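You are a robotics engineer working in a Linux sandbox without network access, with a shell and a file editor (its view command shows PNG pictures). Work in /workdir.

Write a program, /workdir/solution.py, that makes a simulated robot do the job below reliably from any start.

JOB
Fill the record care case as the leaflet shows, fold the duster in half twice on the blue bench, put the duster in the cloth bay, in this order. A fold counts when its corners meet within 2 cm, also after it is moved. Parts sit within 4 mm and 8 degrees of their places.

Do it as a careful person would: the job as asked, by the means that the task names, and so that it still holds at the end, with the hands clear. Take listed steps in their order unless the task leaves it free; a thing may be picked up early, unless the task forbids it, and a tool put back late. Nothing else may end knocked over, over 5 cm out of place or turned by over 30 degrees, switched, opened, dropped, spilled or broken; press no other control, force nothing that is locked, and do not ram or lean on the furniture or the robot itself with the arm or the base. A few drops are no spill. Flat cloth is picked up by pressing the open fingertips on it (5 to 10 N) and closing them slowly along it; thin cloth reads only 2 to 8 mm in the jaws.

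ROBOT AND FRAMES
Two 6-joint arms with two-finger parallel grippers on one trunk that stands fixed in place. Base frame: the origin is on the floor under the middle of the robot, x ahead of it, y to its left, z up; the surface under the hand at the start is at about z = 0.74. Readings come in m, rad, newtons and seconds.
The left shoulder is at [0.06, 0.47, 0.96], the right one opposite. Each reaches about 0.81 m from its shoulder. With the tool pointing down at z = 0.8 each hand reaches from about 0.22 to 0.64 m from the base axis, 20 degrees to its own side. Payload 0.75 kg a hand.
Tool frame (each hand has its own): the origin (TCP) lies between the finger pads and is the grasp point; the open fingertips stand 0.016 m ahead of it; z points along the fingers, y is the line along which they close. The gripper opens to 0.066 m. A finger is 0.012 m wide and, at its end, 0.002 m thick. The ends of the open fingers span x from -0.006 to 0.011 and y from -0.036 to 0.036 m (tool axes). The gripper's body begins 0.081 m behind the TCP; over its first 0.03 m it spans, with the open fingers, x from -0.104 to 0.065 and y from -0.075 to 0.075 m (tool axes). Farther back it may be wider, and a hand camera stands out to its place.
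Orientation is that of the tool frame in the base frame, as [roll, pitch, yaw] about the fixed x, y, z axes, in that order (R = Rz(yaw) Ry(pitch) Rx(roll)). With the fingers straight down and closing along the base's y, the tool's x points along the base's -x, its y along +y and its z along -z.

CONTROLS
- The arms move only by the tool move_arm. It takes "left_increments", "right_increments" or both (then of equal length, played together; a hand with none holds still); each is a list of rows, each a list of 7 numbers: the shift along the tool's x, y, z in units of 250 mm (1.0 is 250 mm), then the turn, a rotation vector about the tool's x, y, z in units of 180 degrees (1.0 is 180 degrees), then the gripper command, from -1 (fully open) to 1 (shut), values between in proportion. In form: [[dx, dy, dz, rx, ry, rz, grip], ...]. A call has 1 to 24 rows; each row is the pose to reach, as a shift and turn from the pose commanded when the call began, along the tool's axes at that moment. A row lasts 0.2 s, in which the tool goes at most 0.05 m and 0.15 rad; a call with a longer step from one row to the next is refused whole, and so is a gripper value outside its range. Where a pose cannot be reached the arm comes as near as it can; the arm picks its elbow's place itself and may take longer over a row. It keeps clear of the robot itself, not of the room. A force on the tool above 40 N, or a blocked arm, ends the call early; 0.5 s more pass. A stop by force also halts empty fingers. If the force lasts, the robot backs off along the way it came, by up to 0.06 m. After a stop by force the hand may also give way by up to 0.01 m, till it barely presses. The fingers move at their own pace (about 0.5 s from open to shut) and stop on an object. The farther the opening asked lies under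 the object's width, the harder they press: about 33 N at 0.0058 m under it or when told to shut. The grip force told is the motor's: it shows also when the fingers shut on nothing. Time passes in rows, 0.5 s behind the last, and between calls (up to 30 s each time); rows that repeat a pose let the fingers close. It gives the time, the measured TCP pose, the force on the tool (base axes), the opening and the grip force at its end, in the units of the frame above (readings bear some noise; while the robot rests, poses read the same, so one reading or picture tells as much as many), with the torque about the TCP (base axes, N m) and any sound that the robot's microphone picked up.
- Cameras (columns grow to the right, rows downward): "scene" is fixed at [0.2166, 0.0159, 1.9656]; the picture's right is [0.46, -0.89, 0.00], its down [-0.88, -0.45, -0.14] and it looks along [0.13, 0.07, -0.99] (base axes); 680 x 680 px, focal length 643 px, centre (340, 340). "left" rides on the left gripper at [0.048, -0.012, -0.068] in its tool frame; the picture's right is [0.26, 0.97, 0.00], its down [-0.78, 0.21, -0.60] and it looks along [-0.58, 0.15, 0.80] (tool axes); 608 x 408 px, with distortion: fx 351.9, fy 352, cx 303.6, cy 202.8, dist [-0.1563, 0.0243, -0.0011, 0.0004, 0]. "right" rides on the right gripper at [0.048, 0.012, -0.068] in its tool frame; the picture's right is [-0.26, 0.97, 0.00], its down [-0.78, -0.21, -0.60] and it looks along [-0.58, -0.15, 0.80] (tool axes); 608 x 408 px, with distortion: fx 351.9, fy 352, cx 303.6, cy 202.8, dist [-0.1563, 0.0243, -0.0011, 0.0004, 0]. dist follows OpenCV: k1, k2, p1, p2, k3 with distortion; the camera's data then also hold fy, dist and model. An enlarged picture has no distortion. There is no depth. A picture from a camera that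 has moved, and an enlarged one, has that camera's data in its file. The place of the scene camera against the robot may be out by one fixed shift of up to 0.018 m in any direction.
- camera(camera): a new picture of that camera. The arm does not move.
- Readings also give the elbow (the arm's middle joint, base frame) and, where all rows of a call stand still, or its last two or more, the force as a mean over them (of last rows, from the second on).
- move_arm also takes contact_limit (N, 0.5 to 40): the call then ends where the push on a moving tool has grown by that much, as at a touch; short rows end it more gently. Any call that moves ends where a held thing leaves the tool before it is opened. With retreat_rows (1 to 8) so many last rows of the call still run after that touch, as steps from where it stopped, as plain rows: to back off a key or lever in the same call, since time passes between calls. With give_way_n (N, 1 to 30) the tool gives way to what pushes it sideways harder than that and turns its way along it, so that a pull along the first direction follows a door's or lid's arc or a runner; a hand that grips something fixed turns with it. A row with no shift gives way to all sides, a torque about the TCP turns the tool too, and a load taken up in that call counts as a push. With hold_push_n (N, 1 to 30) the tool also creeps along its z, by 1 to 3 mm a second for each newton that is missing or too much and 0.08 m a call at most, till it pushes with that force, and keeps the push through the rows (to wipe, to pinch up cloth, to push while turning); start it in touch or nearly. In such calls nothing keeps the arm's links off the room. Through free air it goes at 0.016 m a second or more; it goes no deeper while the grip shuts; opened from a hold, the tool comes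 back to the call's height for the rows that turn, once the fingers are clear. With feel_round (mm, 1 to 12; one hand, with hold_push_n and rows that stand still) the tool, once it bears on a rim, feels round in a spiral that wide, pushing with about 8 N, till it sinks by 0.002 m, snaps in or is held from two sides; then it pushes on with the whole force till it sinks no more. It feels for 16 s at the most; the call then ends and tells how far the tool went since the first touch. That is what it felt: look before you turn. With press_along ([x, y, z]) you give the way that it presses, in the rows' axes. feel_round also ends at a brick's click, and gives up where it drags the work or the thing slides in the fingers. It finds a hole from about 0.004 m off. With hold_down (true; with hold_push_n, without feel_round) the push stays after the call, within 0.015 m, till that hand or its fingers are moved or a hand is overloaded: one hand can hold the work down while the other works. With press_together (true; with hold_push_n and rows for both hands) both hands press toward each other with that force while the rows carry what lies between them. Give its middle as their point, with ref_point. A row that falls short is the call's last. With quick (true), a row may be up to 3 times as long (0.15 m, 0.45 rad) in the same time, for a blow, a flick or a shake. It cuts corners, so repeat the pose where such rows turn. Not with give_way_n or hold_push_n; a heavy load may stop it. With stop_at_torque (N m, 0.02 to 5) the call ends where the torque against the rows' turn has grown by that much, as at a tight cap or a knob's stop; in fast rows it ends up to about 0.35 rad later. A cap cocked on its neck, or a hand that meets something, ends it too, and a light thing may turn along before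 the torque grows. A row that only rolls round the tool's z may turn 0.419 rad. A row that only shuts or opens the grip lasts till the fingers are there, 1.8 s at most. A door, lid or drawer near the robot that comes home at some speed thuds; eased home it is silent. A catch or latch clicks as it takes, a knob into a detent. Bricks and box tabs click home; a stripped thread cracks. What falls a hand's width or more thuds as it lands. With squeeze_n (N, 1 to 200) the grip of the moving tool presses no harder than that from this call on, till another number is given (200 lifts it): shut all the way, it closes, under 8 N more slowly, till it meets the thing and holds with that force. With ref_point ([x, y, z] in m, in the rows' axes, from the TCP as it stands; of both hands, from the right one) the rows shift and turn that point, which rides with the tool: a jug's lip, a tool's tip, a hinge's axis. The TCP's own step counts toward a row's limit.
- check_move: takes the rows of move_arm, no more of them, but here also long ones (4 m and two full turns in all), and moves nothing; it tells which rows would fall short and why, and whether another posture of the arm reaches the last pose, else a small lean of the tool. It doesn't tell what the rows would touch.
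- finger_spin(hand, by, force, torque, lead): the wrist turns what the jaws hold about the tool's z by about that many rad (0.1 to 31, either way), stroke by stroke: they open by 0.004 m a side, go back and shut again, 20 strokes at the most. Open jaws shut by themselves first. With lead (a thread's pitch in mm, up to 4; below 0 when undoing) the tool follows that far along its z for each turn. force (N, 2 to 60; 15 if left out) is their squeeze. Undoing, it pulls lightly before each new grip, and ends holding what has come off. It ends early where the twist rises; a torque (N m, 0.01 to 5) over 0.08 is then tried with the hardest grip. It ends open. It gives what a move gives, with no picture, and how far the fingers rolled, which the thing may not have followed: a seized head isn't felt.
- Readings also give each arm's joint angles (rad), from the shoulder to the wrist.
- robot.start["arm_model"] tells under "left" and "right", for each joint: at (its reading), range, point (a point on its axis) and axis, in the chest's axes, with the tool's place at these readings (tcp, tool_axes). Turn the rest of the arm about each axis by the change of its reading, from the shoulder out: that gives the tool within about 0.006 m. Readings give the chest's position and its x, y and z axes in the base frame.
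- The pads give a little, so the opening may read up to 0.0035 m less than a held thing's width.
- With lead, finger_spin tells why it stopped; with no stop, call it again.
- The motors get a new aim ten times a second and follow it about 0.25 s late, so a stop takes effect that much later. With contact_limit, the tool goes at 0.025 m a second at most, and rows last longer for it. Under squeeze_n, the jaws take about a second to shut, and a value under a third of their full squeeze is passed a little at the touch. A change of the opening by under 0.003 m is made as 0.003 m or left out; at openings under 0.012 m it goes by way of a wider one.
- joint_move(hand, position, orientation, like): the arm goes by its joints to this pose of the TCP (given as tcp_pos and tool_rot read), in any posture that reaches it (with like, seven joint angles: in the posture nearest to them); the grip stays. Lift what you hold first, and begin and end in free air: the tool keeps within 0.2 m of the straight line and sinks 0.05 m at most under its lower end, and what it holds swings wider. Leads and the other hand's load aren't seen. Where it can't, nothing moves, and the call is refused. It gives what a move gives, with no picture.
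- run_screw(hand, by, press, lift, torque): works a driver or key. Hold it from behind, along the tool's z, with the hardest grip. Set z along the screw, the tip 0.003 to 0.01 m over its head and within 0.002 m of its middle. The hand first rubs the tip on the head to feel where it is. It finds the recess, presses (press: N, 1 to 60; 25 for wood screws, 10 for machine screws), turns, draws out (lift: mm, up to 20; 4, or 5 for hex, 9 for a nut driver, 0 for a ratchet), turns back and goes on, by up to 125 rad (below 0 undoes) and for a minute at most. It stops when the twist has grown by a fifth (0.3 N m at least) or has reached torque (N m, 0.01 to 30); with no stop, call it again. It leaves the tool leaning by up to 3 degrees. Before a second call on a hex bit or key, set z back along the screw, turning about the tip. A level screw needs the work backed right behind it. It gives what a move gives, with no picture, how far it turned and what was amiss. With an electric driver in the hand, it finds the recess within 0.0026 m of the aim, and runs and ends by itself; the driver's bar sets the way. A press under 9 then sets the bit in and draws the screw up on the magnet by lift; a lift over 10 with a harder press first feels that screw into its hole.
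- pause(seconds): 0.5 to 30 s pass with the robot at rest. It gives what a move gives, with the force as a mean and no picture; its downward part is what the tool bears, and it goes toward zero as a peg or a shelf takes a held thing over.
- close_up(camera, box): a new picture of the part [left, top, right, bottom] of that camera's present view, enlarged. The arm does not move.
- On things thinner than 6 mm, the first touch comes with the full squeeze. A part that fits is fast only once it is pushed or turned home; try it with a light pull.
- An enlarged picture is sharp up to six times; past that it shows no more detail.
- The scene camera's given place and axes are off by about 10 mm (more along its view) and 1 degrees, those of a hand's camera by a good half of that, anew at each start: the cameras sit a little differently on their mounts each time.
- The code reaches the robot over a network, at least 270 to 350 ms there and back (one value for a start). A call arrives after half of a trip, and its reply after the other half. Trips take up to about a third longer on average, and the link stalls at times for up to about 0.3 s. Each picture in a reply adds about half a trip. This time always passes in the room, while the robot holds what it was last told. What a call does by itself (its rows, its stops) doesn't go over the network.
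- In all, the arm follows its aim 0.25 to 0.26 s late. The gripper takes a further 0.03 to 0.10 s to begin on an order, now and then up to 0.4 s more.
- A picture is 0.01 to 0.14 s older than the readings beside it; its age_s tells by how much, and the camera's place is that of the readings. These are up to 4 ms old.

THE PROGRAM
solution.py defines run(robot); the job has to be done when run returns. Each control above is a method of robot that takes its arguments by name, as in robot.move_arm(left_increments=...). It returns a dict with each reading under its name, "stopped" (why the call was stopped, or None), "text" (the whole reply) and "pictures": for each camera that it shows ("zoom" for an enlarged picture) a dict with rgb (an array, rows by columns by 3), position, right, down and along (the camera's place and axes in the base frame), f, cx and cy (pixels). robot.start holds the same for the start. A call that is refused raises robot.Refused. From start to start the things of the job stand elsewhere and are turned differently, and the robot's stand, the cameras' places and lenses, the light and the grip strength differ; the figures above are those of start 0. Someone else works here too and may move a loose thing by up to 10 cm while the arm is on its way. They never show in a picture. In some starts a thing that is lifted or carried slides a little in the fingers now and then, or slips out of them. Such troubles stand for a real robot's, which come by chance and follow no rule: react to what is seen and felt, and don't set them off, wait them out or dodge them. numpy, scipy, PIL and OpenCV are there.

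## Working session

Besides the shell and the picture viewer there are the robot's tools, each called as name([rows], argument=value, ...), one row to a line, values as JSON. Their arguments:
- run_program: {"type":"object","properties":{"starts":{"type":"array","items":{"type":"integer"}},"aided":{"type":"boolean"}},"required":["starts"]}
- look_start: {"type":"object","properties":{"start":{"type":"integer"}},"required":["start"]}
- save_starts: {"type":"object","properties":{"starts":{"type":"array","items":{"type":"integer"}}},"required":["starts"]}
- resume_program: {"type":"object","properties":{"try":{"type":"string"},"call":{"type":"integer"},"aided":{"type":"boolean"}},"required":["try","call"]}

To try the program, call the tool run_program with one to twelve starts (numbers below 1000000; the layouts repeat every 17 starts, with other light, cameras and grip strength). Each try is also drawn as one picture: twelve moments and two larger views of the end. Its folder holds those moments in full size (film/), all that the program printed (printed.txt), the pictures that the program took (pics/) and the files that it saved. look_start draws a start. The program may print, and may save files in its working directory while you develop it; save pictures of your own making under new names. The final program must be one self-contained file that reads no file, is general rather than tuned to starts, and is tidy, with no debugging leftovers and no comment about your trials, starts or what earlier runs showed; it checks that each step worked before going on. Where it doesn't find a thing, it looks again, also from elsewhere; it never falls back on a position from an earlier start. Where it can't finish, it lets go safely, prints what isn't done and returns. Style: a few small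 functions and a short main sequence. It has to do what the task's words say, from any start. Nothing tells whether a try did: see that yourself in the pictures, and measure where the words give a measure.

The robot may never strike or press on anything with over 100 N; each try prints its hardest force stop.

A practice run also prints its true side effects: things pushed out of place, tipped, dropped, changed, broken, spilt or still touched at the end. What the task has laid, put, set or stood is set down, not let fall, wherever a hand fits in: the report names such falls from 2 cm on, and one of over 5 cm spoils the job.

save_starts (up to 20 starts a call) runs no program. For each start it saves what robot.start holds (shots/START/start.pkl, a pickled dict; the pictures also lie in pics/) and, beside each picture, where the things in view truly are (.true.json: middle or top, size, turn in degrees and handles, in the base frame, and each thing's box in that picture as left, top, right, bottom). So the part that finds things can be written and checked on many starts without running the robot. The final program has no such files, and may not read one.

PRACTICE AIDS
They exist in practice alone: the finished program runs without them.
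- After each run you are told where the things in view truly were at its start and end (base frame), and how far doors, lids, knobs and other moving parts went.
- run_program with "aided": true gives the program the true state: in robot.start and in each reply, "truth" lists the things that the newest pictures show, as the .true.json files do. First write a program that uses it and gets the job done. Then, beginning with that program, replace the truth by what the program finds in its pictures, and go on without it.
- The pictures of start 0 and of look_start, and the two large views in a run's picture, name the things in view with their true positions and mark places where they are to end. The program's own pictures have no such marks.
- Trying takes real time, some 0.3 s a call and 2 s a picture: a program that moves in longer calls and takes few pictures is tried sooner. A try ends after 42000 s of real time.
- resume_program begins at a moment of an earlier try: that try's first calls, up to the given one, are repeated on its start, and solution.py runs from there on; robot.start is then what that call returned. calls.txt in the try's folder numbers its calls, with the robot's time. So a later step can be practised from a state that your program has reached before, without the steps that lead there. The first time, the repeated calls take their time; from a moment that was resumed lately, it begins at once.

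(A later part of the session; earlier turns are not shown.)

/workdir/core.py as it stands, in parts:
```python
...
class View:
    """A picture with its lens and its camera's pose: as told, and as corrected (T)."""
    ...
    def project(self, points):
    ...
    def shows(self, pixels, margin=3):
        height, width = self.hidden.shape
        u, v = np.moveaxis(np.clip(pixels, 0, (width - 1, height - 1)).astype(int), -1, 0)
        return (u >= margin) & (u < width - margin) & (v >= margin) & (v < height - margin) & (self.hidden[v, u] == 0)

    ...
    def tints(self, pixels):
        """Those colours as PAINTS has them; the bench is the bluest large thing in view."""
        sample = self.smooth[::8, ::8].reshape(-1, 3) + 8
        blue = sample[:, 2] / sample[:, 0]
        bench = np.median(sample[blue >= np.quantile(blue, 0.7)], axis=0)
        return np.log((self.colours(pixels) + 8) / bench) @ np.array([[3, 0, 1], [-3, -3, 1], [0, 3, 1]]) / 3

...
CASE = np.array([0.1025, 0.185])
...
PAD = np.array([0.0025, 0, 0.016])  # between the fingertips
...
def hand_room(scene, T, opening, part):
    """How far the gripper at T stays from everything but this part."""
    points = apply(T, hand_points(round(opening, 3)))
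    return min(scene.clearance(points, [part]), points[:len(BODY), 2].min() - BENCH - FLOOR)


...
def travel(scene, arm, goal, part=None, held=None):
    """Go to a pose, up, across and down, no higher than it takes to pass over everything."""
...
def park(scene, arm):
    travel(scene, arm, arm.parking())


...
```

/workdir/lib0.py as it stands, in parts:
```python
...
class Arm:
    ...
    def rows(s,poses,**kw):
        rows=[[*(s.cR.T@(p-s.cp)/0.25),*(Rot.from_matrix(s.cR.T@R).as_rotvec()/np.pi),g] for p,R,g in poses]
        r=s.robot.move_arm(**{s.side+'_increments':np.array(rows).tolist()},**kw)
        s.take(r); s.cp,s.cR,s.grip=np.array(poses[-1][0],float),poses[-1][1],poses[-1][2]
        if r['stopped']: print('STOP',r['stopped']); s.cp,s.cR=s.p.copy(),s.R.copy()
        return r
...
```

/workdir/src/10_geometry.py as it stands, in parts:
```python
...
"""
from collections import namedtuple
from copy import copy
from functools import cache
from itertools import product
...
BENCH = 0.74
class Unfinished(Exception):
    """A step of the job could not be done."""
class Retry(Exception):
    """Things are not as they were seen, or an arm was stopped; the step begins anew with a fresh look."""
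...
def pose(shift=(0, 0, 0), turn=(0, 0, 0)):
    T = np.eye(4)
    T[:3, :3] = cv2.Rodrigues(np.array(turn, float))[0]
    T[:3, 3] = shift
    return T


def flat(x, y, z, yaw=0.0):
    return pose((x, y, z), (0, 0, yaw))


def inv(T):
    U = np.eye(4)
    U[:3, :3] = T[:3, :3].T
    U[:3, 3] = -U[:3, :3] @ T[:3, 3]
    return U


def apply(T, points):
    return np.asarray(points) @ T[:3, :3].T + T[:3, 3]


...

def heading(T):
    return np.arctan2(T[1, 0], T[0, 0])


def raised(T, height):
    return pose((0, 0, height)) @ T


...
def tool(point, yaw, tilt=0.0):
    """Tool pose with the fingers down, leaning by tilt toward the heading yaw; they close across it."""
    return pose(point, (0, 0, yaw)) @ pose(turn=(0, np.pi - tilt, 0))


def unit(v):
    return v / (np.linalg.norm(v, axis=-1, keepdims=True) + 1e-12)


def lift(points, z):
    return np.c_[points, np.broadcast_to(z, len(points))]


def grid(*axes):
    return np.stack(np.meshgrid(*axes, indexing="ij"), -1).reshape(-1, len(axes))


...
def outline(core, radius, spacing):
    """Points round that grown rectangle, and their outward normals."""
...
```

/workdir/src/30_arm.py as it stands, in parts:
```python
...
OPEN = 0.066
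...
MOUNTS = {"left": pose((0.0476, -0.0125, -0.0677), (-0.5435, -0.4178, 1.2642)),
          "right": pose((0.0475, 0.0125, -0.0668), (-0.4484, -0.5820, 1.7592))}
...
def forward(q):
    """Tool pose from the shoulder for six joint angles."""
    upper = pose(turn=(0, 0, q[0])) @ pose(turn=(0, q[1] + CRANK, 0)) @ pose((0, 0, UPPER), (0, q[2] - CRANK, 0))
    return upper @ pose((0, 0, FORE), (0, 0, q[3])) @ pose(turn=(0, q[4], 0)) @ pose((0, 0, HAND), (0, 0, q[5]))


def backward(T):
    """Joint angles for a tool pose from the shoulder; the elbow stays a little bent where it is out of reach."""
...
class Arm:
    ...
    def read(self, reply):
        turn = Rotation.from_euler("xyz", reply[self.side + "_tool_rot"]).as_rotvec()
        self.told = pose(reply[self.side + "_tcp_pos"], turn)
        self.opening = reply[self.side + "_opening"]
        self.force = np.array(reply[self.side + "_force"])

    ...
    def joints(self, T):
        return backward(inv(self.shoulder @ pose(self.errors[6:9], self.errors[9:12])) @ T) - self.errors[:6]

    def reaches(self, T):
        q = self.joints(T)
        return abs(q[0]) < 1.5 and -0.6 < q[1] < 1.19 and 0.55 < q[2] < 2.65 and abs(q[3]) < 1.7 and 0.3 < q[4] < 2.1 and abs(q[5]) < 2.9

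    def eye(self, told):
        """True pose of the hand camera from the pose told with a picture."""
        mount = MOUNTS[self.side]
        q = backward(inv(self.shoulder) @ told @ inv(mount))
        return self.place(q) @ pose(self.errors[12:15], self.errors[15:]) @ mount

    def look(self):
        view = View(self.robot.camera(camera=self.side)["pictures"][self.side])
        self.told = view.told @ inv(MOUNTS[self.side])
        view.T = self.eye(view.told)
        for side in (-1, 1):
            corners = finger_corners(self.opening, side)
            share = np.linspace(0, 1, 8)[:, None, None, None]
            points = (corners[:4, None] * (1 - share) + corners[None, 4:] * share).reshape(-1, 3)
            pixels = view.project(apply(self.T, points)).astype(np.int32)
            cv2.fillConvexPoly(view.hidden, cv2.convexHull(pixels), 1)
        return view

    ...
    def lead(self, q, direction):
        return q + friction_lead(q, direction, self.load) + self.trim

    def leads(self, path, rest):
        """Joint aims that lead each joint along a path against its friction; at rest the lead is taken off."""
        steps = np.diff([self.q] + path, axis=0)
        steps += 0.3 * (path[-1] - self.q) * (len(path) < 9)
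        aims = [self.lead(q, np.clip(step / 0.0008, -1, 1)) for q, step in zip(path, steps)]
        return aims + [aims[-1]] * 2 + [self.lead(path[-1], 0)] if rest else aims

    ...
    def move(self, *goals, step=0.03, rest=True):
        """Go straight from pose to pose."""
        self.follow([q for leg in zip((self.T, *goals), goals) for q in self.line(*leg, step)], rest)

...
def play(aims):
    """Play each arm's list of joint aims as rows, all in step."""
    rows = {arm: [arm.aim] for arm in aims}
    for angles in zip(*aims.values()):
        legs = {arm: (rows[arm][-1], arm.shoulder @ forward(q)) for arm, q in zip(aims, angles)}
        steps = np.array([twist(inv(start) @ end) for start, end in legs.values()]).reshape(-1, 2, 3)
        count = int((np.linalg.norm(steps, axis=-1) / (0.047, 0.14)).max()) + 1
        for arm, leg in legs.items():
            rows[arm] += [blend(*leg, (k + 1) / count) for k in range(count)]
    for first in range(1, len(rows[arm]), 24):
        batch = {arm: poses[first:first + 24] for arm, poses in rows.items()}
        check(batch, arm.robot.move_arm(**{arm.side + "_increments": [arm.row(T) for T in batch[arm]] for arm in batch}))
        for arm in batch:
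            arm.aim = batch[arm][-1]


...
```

View /workdir/v/a.png

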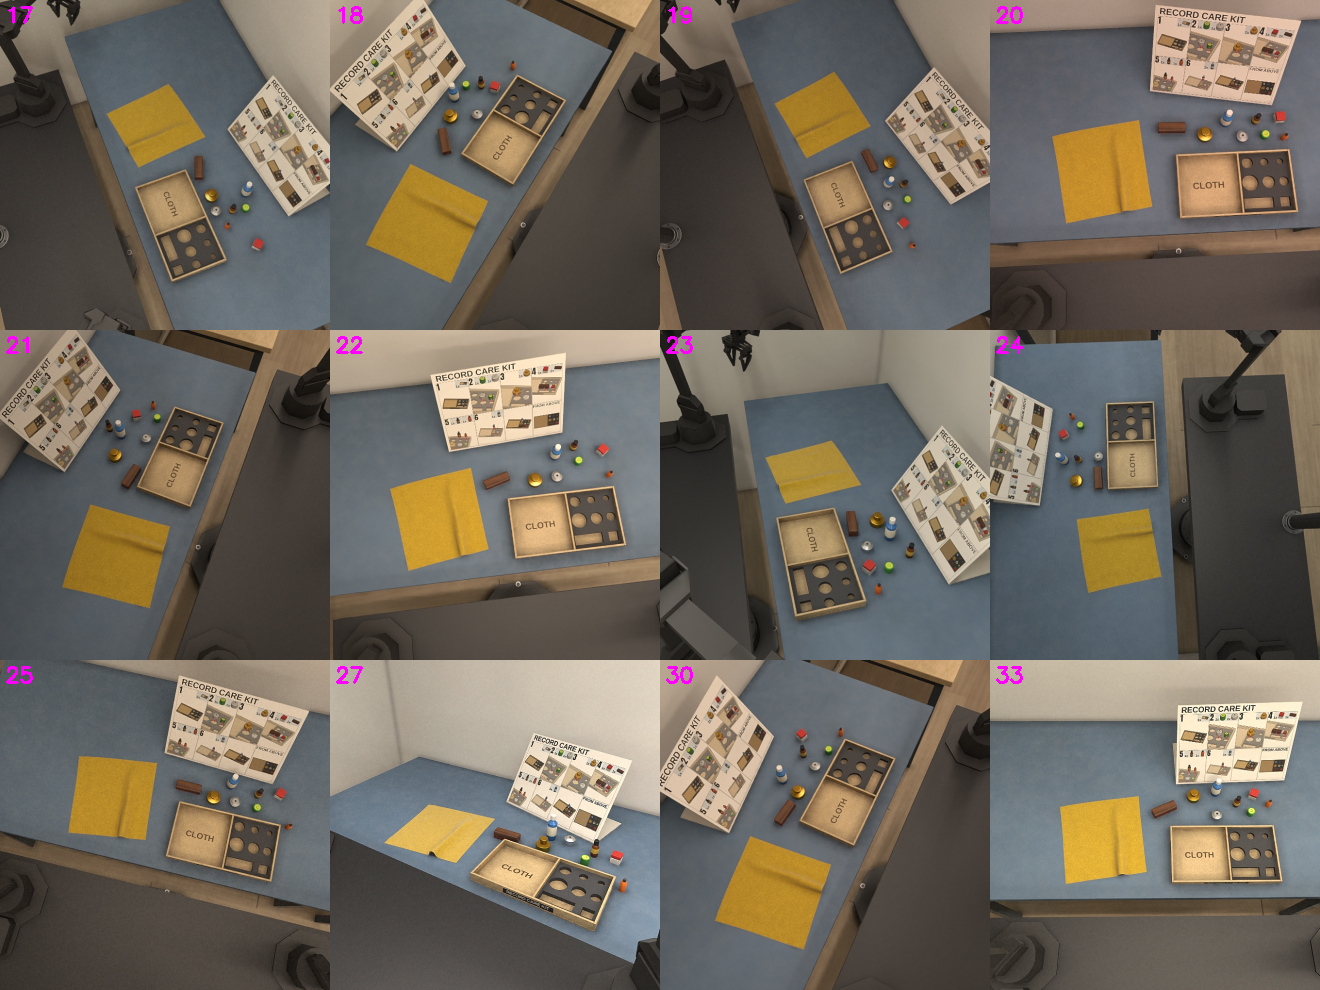

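```bash
cd /workdir && cat tr.py | head -50; cat > src/60_cloth.py <<'E'


# ---------------------------------------------------------------- seeing the duster

SIDE = 0.2995
QUARTER_TURN = np.pi / 2
Patch = namedtuple("Patch", "area border")  # points all over the duster, and along its edge where that is not hidden


def yellow_patch(view, middle, half, z=BENCH + 0.001):
    """The duster as the view shows it within half of a point; None if it does not."""
    cell = half / 280
    ticks = np.arange(-half, half, cell)
    points = lift(grid(middle[0] + ticks, middle[1] + ticks), z).reshape(len(ticks), len(ticks), 3)
    pixels = view.project(points)
    yellow, known = -view.tints(pixels)[..., 1], view.shows(pixels)
    core = cv2.morphologyEx(((yellow > 0.9) & known).astype(np.uint8), cv2.MORPH_OPEN, np.ones((5, 5)))
    _, labels, stats, _ = cv2.connectedComponentsWithStats(core)
    large = (stats[:, cv2.CC_STAT_AREA] * cell ** 2 > 0.003)[labels] & (core > 0)
    if not large.any():
        return None
    area = (cv2.dilate(large.astype(np.uint8), np.ones((7, 7))) > 0) & (yellow > 0.55) & known
    edge = cv2.morphologyEx(area.astype(np.uint8), cv2.MORPH_GRADIENT, cv2.getStructuringElement(cv2.MORPH_CROSS, (3, 3))) > 0
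    return Patch(points[area], points[edge & (cv2.erode(known.astype(np.uint8), np.ones((7, 7)), borderValue=0) > 0)])


def four_corners(patch):
    """Corners of the straight sides that fit a patch, leftward round from the near right; None if a side is hidden."""
    corners = cv2.boxPoints(cv2.minAreaRect(patch.area[:, :2].astype(np.float32))).astype(float)
    around = corners - corners.mean(0)
    corners, points = corners[np.argsort(np.arctan2(around[:, 1], around[:, 0]))], patch.border[:, :2]
    for width in (0.025, 0.012, 0.006):
        lines = []
        for start, end in zip(corners, np.roll(corners, -1, 0)):
            along, length = unit(end - start), np.linalg.norm(end - start)
            s, d = ((points - start) @ [[along[0], -along[1]], [along[1], along[0]]]).T
            side = (np.abs(d) < width) & (s > width) & (s < length - width)
            if side.sum() < 40 or np.ptp(s[side]) < 0.4 * length:
                return None
            dx, dy, x, y = cv2.fitLine(points[side].astype(np.float32) * 1000, cv2.DIST_HUBER, 0, 0.01, 0.001).ravel()
            lines.append(np.cross((x / 1000, y / 1000, 1), (dx, dy, 0)))
        crossings = np.cross(np.roll(lines, 1, 0), lines)
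        corners = crossings[:, :2] / crossings[:, 2:]
    return lift(corners, BENCH)


def overlook(arm, point, distance, turn):
    """A pose from which the hand camera has a point in view, ahead of the fingers and from as nearly above as it can."""
    mount, sight = MOUNTS[arm.side][:3, 3], unit(np.array([-0.33, 0, 0.94]))
    for tilt in np.arange(-0.25, 0.9, 0.05):
        turned = tool((0, 0, 0), bearing(point - arm.shoulder[:3, 3]) + turn, tilt)
        T = pose(point - apply(turned, mount + distance * sight)) @ turned
        if arm.reaches(T) and arm.joints(T)[2] > 0.7:
            return T
    raise Unfinished("the %s hand has no view of the duster" % arm.side)


def find_duster(scene):
    """The duster in a new picture of the fixed camera."""
    view = View(scene.robot.camera(camera="scene")["pictures"]["scene"])
    view.T = scene.whole.T
    return yellow_patch(view, scene.case[:3, 3] + (0.1, 0.3, 0), 0.55)


def see_duster(scene, arm):
    """Its corners as this hand's camera sees them, looking from other sides where that is needed."""
    patch, arm.grip = find_duster(scene), OPEN
    for turn in (0, 0.7, -0.7, 1.4, -1.4):
        area = patch.area if patch else apply(scene.case, lift(grid((-0.1, 0.2), (0.2, 0.6)), 0))
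        middle, size = (area.min(0) + area.max(0)) / 2, np.ptp(area, axis=0).max()
        travel(scene, arm, overlook(arm, middle, 0.25 + 0.65 * size, turn))
        patch = yellow_patch(arm.look(), middle, 0.6 * size + 0.08)
        corners = patch and four_corners(patch)
        if corners is not None:
            park(scene, arm)
            return corners
    raise Unfinished("the duster's outline was not found")


def spans(corners):
    """Its two lengths away from the robot and its two lengths across."""
    return np.linalg.norm(corners[[[1, 2], [3, 2]]] - corners[[[0, 3], [0, 1]]], axis=-1)


def edge_touch(corners, side, inset):
    """The touch inside the middle of a side, heading inward; the sides are right, far, left and near."""
    start, end = corners[side], corners[(side + 1) % 4]
    inward = np.cross((0, 0, 1), unit(end - start))
    return np.r_[(start + end) / 2 + inset * inward, bearing(inward), 0, 0]


# ---------------------------------------------------------------- handling cloth
# A touch is where the fingertips are, their heading, and how they lean ahead and to the left (as tangents).

def touch_at(frame, x, y, z, yaw, ahead=0, left=0):
    return np.r_[apply(frame, (x, y, z)), heading(frame) + yaw, ahead, left]


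def touching(touch):
    """The tool pose for a touch."""
    ahead, left = flat(0, 0, 0, touch[3])[:3, :2].T
    z = unit(touch[4] * ahead + touch[5] * left - (0, 0, 1))
    y, T = unit(left - z * (left @ z)), np.eye(4)
    T[:3, :3] = np.c_[np.cross(y, z), y, z]
    return raised(pose(touch[:3]) @ T, 0.0085 * abs(T[2, 0])) @ pose(-PAD)


def present_touch(arm, near):
    """The touch of a hand as it stands, with its heading counted near to this angle."""
    T = arm.T
    yaw = bearing(T[:3, 1] - T[:3, 2] * T[2, 1] / T[2, 2]) - QUARTER_TURN
    lean = apply(flat(0, 0, 0, -yaw), T[:3, 2] / -T[2, 2])[:2]
    return np.r_[apply(raised(T, -0.0085 * abs(T[2, 0])), PAD), near + (yaw - near + np.pi) % (2 * np.pi) - np.pi, lean]


def reaching(arm, touch, level):
    """That pose, leaning farther where the arm's reach needs it; level keeps both fingertips at one height."""
    out = unit(apply(flat(0, 0, 0, -touch[3]), touch[:3] - arm.shoulder[:3, 3])[:2])
    against = min(out @ unit(touch[4:]), 0) * min(np.linalg.norm(touch[4:]) / 0.3, 1)
    more = np.sign(out) * (1, 0) if level else unit(out - against * unit(touch[4:]))
    for lean in np.tan(np.arange(0, 1.2, 0.01)):
        T = touching(touch + np.r_[0, 0, 0, 0, lean * more])
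        if arm.joints(T)[2] > 0.7 and arm.joints(T)[1] < 1.15:
            return T
    raise Unfinished("the duster is out of the %s hand's reach" % arm.side)


def joint_paths(routes, step, level=False):
    """Each arm's way along its route of touches, all in step."""
    legs = [np.linalg.norm(np.diff(route, axis=0) * np.repeat([1, 0.15], 3), axis=1) for route in routes.values()]
    marks = np.r_[0, np.cumsum(np.max(legs, axis=0))]
    ticks = np.linspace(0, marks[-1], int(marks[-1] / step) + 2)[1:]
    between = {arm: np.transpose([np.interp(ticks, marks, column) for column in np.transpose(route)]) for arm, route in routes.items()}
    return {arm: [arm.joints(reaching(arm, touch, level)) for touch in touches] for arm, touches in between.items()}


def pushing(aim, push):
    """The joint aim with as much more on the shoulder as makes the fingertips press by about push newtons."""
    return aim + (0, push * np.hypot(*forward(aim)[:2, 3]) / 150, 0, 0, 0, 0)


def press(scene, touches, opening, push):
    """Press the open fingertips on the cloth; gives the joint aims that keep them so."""
    poses, aims = {arm: reaching(arm, touch, True) for arm, touch in touches.items()}, {}
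    if any(hand_room(scene, T, opening, None) < 0.001 for T in poses.values()):
        raise Unfinished("there is no room for the hand at the duster")
    for arm, T in poses.items():
        arm.grip = opening
        travel(scene, arm, raised(T, 0.04))
        down = arm.leads([arm.joints(raised(T, height)) for height in np.linspace(0.036, 0, 13)], False)
        aims[arm] = down + [pushing(down[-1], push * share) for share in (0.5, 1, 1, 1)]
    play(aims)
    return {arm: rows[-1] for arm, rows in aims.items()}


def set_jaws(aims, openings):
    """Take the jaws through these openings at fixed aims. Cloth that shifts in them can end a call early."""
    for opening in openings:
        for arm in aims:
            arm.grip = opening
        for _ in range(2):
            with suppress(Retry):
                play({arm: [aim] for arm, aim in aims.items()})
                break


def holds_cloth(arm):
    return arm.grip == 0 and arm.opening > 0.0008


def carry(routes, step=0.015):
    """Take the pinched cloth from where the hands are along their routes."""
    paths = joint_paths({arm: [present_touch(arm, route[0][3]), *route] for arm, route in routes.items()}, step)
    for _ in range(4):
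        try:
            play({arm: arm.leads(path, True) for arm, path in paths.items()})
            paths = None
        except Retry:
            done = sum(np.linalg.norm(np.array(path) - arm.q, axis=1) for arm, path in paths.items()).argmin()
            paths = {arm: path[done:] for arm, path in paths.items()}
        if not all(map(holds_cloth, routes)):
            raise Retry("the duster is not in the jaws")
        if not paths:
            return
    raise Retry("an arm is held up")


def pinch(scene, touches, opening, push):
    """Press on the cloth, shut the jaws slowly along it and lift the fingertips clear."""
    aims = press(scene, touches, opening, push)
    set_jaws(aims, np.linspace(opening, 0, 11)[1:].tolist() + [0])
    carry({arm: [present_touch(arm, touch[3]) + (0, 0, 0.01, 0, 0, 0)] for arm, touch in touches.items()}, 0.004)


def release(scene, arms):
    """Open the jaws slowly where they are, and take the hands away."""
    set_jaws({arm: backward(inv(arm.shoulder) @ arm.aim) for arm in arms if arm.grip == 0}, (0.008, 0.014, 0.02))
    for arm in arms:
        arm.move(raised(arm.T, 0.04), step=0.006)
    for arm in arms:
        park(scene, arm)


def slide(scene, arm, start, goal):
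    """Pull the cloth over the bench under the open fingertips."""
    press(scene, {arm: start}, OPEN, 3)
    path = [arm.q] + joint_paths({arm: [start, goal]}, 0.008, True)[arm]
    ways = np.clip(np.diff(path, axis=0) / 0.0012, -1, 1)
    ways[:, 1] = 1
    aims = [pushing(arm.lead(q, way), 3) for q, way in zip(path[1:], ways)]
    play({arm: aims + aims[-1:]})
    release(scene, [arm])


# ---------------------------------------------------------------- folding the duster
# Both hands pinch the ends of the fold line and lift it, so that the halves hang side by side; then they lay it
# down, trailing the halves flat. The routes are the right hand's touches beside the case, in the case's axes.

SPREAD = np.array([0.025, 0.375])  # the middle of the duster before it is folded
FIRST_FOLD = [
    (-0.008, 0.25, 0.16, 1.24, 0, 0), (-0.04, 0.283, 0.16, 0.91, 0, 0), (-0.073, 0.336, 0.16, 0.58, 0, 0),
    (-0.105, 0.41, 0.16, 0.25, 0, 0), (-0.105, 0.4, 0.125, 0.25, 0, 0.1), (-0.105, 0.35, 0.075, 0.2, 0, 0.25),
    (-0.105, 0.29, 0.018, 0.12, 0, 0.25), (-0.105, 0.27, 0.004, 0.08, 0, 0.25), (-0.105, 0.235, 0.003, 0, 0, 0.25)]
SECOND_FOLD = [
    (0.14, 0.242, 0.15, QUARTER_TURN, 0.45, 0), (0.13, 0.242, 0.11, QUARTER_TURN, 0.45, -0.3),
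    (0.07, 0.242, 0.055, QUARTER_TURN, 0.45, -0.3), (0.02, 0.242, 0.015, QUARTER_TURN, 0.45, -0.3),
    (-0.005, 0.242, 0.004, QUARTER_TURN, 0.45, -0.3), (-0.07, 0.242, 0.003, QUARTER_TURN, 0.45, -0.3)]
INTO_BAY = [
    (-0.095, 0.235, 0.02, 1.77, 0.35, -0.1), (-0.1, 0.21, 0.06, 2.07, 0.4, -0.1), (-0.08, 0.16, 0.065, 2.37, 0.3, 0),
    (-0.02, 0.09, 0.05, 2.77, 0.2, 0.2), (0.062, 0.025, 0.014, np.pi, 0.1, 0.55)]


def folding_frame(scene):
    """The case's place, squared to the robot and shifted to the left where the left hand would not reach beside it."""
    leftmost = apply(scene.case, lift(outline(CASE, 0, 0.01)[0], 0))[:, 1].max()
    return flat(scene.case[0, 3], max(leftmost, 0.02) - CASE[1], BENCH)


def lay_out(scene, arm):
    """Pull the open duster by its sides till it lies flat and square where both hands reach it."""
    frame = folding_frame(scene)
    for _ in range(6):
        corners = see_duster(scene, arm)
        slack, off = SIDE - spans(corners).min(1), SPREAD - apply(inv(frame), corners.mean(0))[:2]
        askew = abs(edge_touch(corners, 0, 0)[3] - QUARTER_TURN)
        if slack.max() < 0.007 and np.abs(off).max() < 0.01 and askew < 0.06:
            return corners
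        axis = slack.argmax() if slack.max() > 0.007 else np.abs(off).argmax()
        outward = np.eye(2)[axis] * np.sign(off[axis])
        start = edge_touch(corners, int(np.round(bearing(outward) / QUARTER_TURN) + 1) % 4, 0.04)
        goal = touch_at(frame, *SPREAD + (SIDE / 2 - 0.04) * outward, 0, bearing(-outward))
        goal[:2] += outward * max(slack[axis] + 0.008 - (goal - start)[:2] @ outward, 0)
        for touch in (start, goal):
            touch[3] = (touch[3] + 0.75 * np.pi) % np.pi - 0.75 * np.pi
        slide(scene, arm, start, goal)
    raise Unfinished("the duster does not lie flat")


def fold(scene, left, right, corners, route, leans, opening, push):
    """Fold the duster along the line from the middle of its right side to the middle of its left side."""
    touches = {right: edge_touch(see_duster(scene, right), 0, 0.012), left: edge_touch(corners, 2, 0.012)}
    touches[left][3] = touches[right][3]
    touches[right][4], touches[left][4] = leans
    pinch(scene, touches, opening, push)
    lifted = {arm: present_touch(arm, QUARTER_TURN) + (0, 0, 0.15, 0, 0, 0) for arm in touches}
    carry({arm: [touch] for arm, touch in lifted.items()})
    for arm, touch in lifted.items():
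        arm.trim = arm.trim + arm.joints(reaching(arm, touch, False)) - arm.q
    width = np.linalg.norm((lifted[left] - lifted[right])[:2])
    route = [touch_at(folding_frame(scene), *touch) for touch in route]
    carry({right: route, left: [touch + (width * np.cos(touch[3]), width * np.sin(touch[3]), 0, 0, leans[1] - touch[4], 0) for touch in route]})
    release(scene, [left, right])


def stow(scene, arm):
    """Pinch the closed corner, where all layers join, and draw the duster low over the wall into the bay."""
    corners = see_duster(scene, arm)
    across, away = unit(corners[3] - corners[0]), unit(corners[1] - corners[0])
    pinch(scene, {arm: np.r_[corners[0] + 0.015 * across + 0.009 * away, bearing(across), 0.3, -0.04]}, 0.042, 2)
    carry({arm: [touch_at(scene.case, *touch) for touch in INTO_BAY]})
    release(scene, [arm])
E
python3 - <<'P'
import re
p='/workdir/src/10_geometry.py'; s=open(p).read()
s=s.replace("from collections import namedtuple\n","from collections import namedtuple\nfrom contextlib import suppress\n")
s=s.replace('''def heading(T):
    return np.arctan2(T[1, 0], T[0, 0])
''','''def bearing(v):
    return np.arctan2(v[1], v[0])


def heading(T):
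    return bearing(T[:, 0])
''')
open(p,'w').write(s)
p='/workdir/src/30_arm.py'; s=open(p).read()
s=s.replace('''    for first in range(1, len(rows[arm]), 24):''','''    for first in range(1, max(map(len, rows.values()), default=0), 24):''')
open(p,'w').write(s)
P
```

```text
# tracing wrappers
def short(p): return ''.join(w[0] for w in p.name.split())
def mm(v): return (np.asarray(v)*1000).round(1)
def wrap(name,after=None,before=None,owner=None):
    f=getattr(owner,name) if owner else globals()[name]
    def g(*a,**k):
        if before: before(*a,**k)
        r=f(*a,**k)
        if after: after(r,*a,**k)
        return r
    if owner: setattr(owner,name,g)
    else: globals()[name]=g
FITS=KEEP.setdefault('fits',[]); LAST={}
def terr(a,p,T):
    if not a.robot.last.get('truth'): return ''
    t=[t for t in a.robot.last['truth'] if t['name']==p.name]
    if not t: return 'nt'
    if 'W' not in LAST: LAST['W']=KEEP['case']@inv(flat(0.4,-0.355 if thing(a.robot,'blue bench')['top'][1]<0 else -0.155,BENCH))
    c=apply(LAST['W'],t[0]['centre']); e=apply(T,p.middle)-c; y=yaw_tool(a); KEEP.setdefault('truth',[]).append((CLOCK[1],p.name,c,t[0],a.T)); return 'TRUE-ERR',mm(apply(flat(0,0,0,-y),e)).tolist()
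def yaw_tool(a): u=np.cross(a.T[:3,1],(0,0,1)); return np.arctan2(u[1],u[0])
def tiltof(T): return np.degrees(np.arccos(np.clip(abs(T[2,2]),0,1))).round(1)
wrap('plan_move',lambda r,S,arms,p: note('PLAN',short(r.part),r.put.__name__,r.grasp.arm.side,'cost %.2f'%r.cost,'tilt',tiltof(r.grasp.T),'at',mm(S.places[r.part][:2,3]),'to',mm(r.goal[:3,3]),'q',np.degrees(r.grasp.arm.joints(r.goal@inv(r.grasp.held))).round()))
def _fp(r,v,p,T,*a,**k):
    LAST['m']=max(r[1],LAST.get('m',0)) if LAST.get('n')==v.n else r[1]; LAST['n']=v.n
wrap('fit_part',_fp)
wrap('see_part',lambda r,S,a,p,g: (FITS.append((LAST['n'],p.name,r)),note(' see_part',mm((r-g)[:3,3]),'m %.2f'%LAST['m'],*terr(a,p,r))))
wrap('see_held',lambda r,v,a,p,h: (FITS.append((v.n,p.name,a.T@r)),note(' held',mm((a.T@r-a.T@h)[:3,3]),'tilt',tiltof(a.T@r),'m %.2f'%LAST['m'],'open',a.opening,*terr(a,p,a.T@r),'prior',*terr(a,p,a.T@h)[1:])))
wrap('fit_case',lambda r,*a,**k: LAST.update(share=r[1]))
wrap('see_case',lambda r,S,v,g,pl: (FITS.append((v.n,'case',r)),note(' case',mm(apply(r,(0,-0.1,0))-apply(g,(0,-0.1,0))),'tilt',tiltof(r),'share %.2f'%LAST['share'])))
wrap('move',lambda r,a,*g,**k: note('  move',mm((a.T-g[-1])[:3,3]),'z',mm(a.T[2,3]-BENCH),'F',a.force),owner=Arm)
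wrap('stay',lambda r,a,g,**k: note('  jaws',mm(g[-1]),mm(a.opening)),owner=Arm)
def _sv(r,S,arms):
    note('SURVEY',[(short(p),mm((inv(S.pocket(p))@S.places[p])[:2,3]).tolist()) for p in PARTS if support(S.case,S.places[p][:3,3])>BENCH],'case',mm(S.case[:2,3]),np.degrees(heading(S.case)).round(1))
wrap('survey',_sv)

wrap('withdraw',before=lambda S,a,p,h: note('RETRY',short(p),repr(sys.exc_info()[1])[:110],'open',a.opening,traceback.extract_tb(sys.exc_info()[2])[1].name if sys.exc_info()[2] else ''))
wrap('lower',lambda r,a,s,g,*k,**kw: note('  lower',mm(r),'z',mm(a.T[2,3]-BENCH),'F',a.force),owner=Arm)
wrap('sink',lambda r,*a: note('SINK',r))
```

```bash
cd /workdir && wc -l src/*.py && cat build.sh
```

```text
  112 src/10_geometry.py
  168 src/20_vision.py
  189 src/25_parts.py
  254 src/30_arm.py
  138 src/35_scene.py
  155 src/40_plan.py
  181 src/50_pack.py
  281 src/60_cloth.py
 1478 total
#!/bin/bash
# build.sh [experiment.py] : src -> solution.py (with the harness if an experiment is named)
cd /workdir; cat src/*.py > core.py
if [ -n "$1" ]; then cat core.py dev.py "$@" > solution.py; else cp core.py solution.py; fi
python3 -m py_compile solution.py
```

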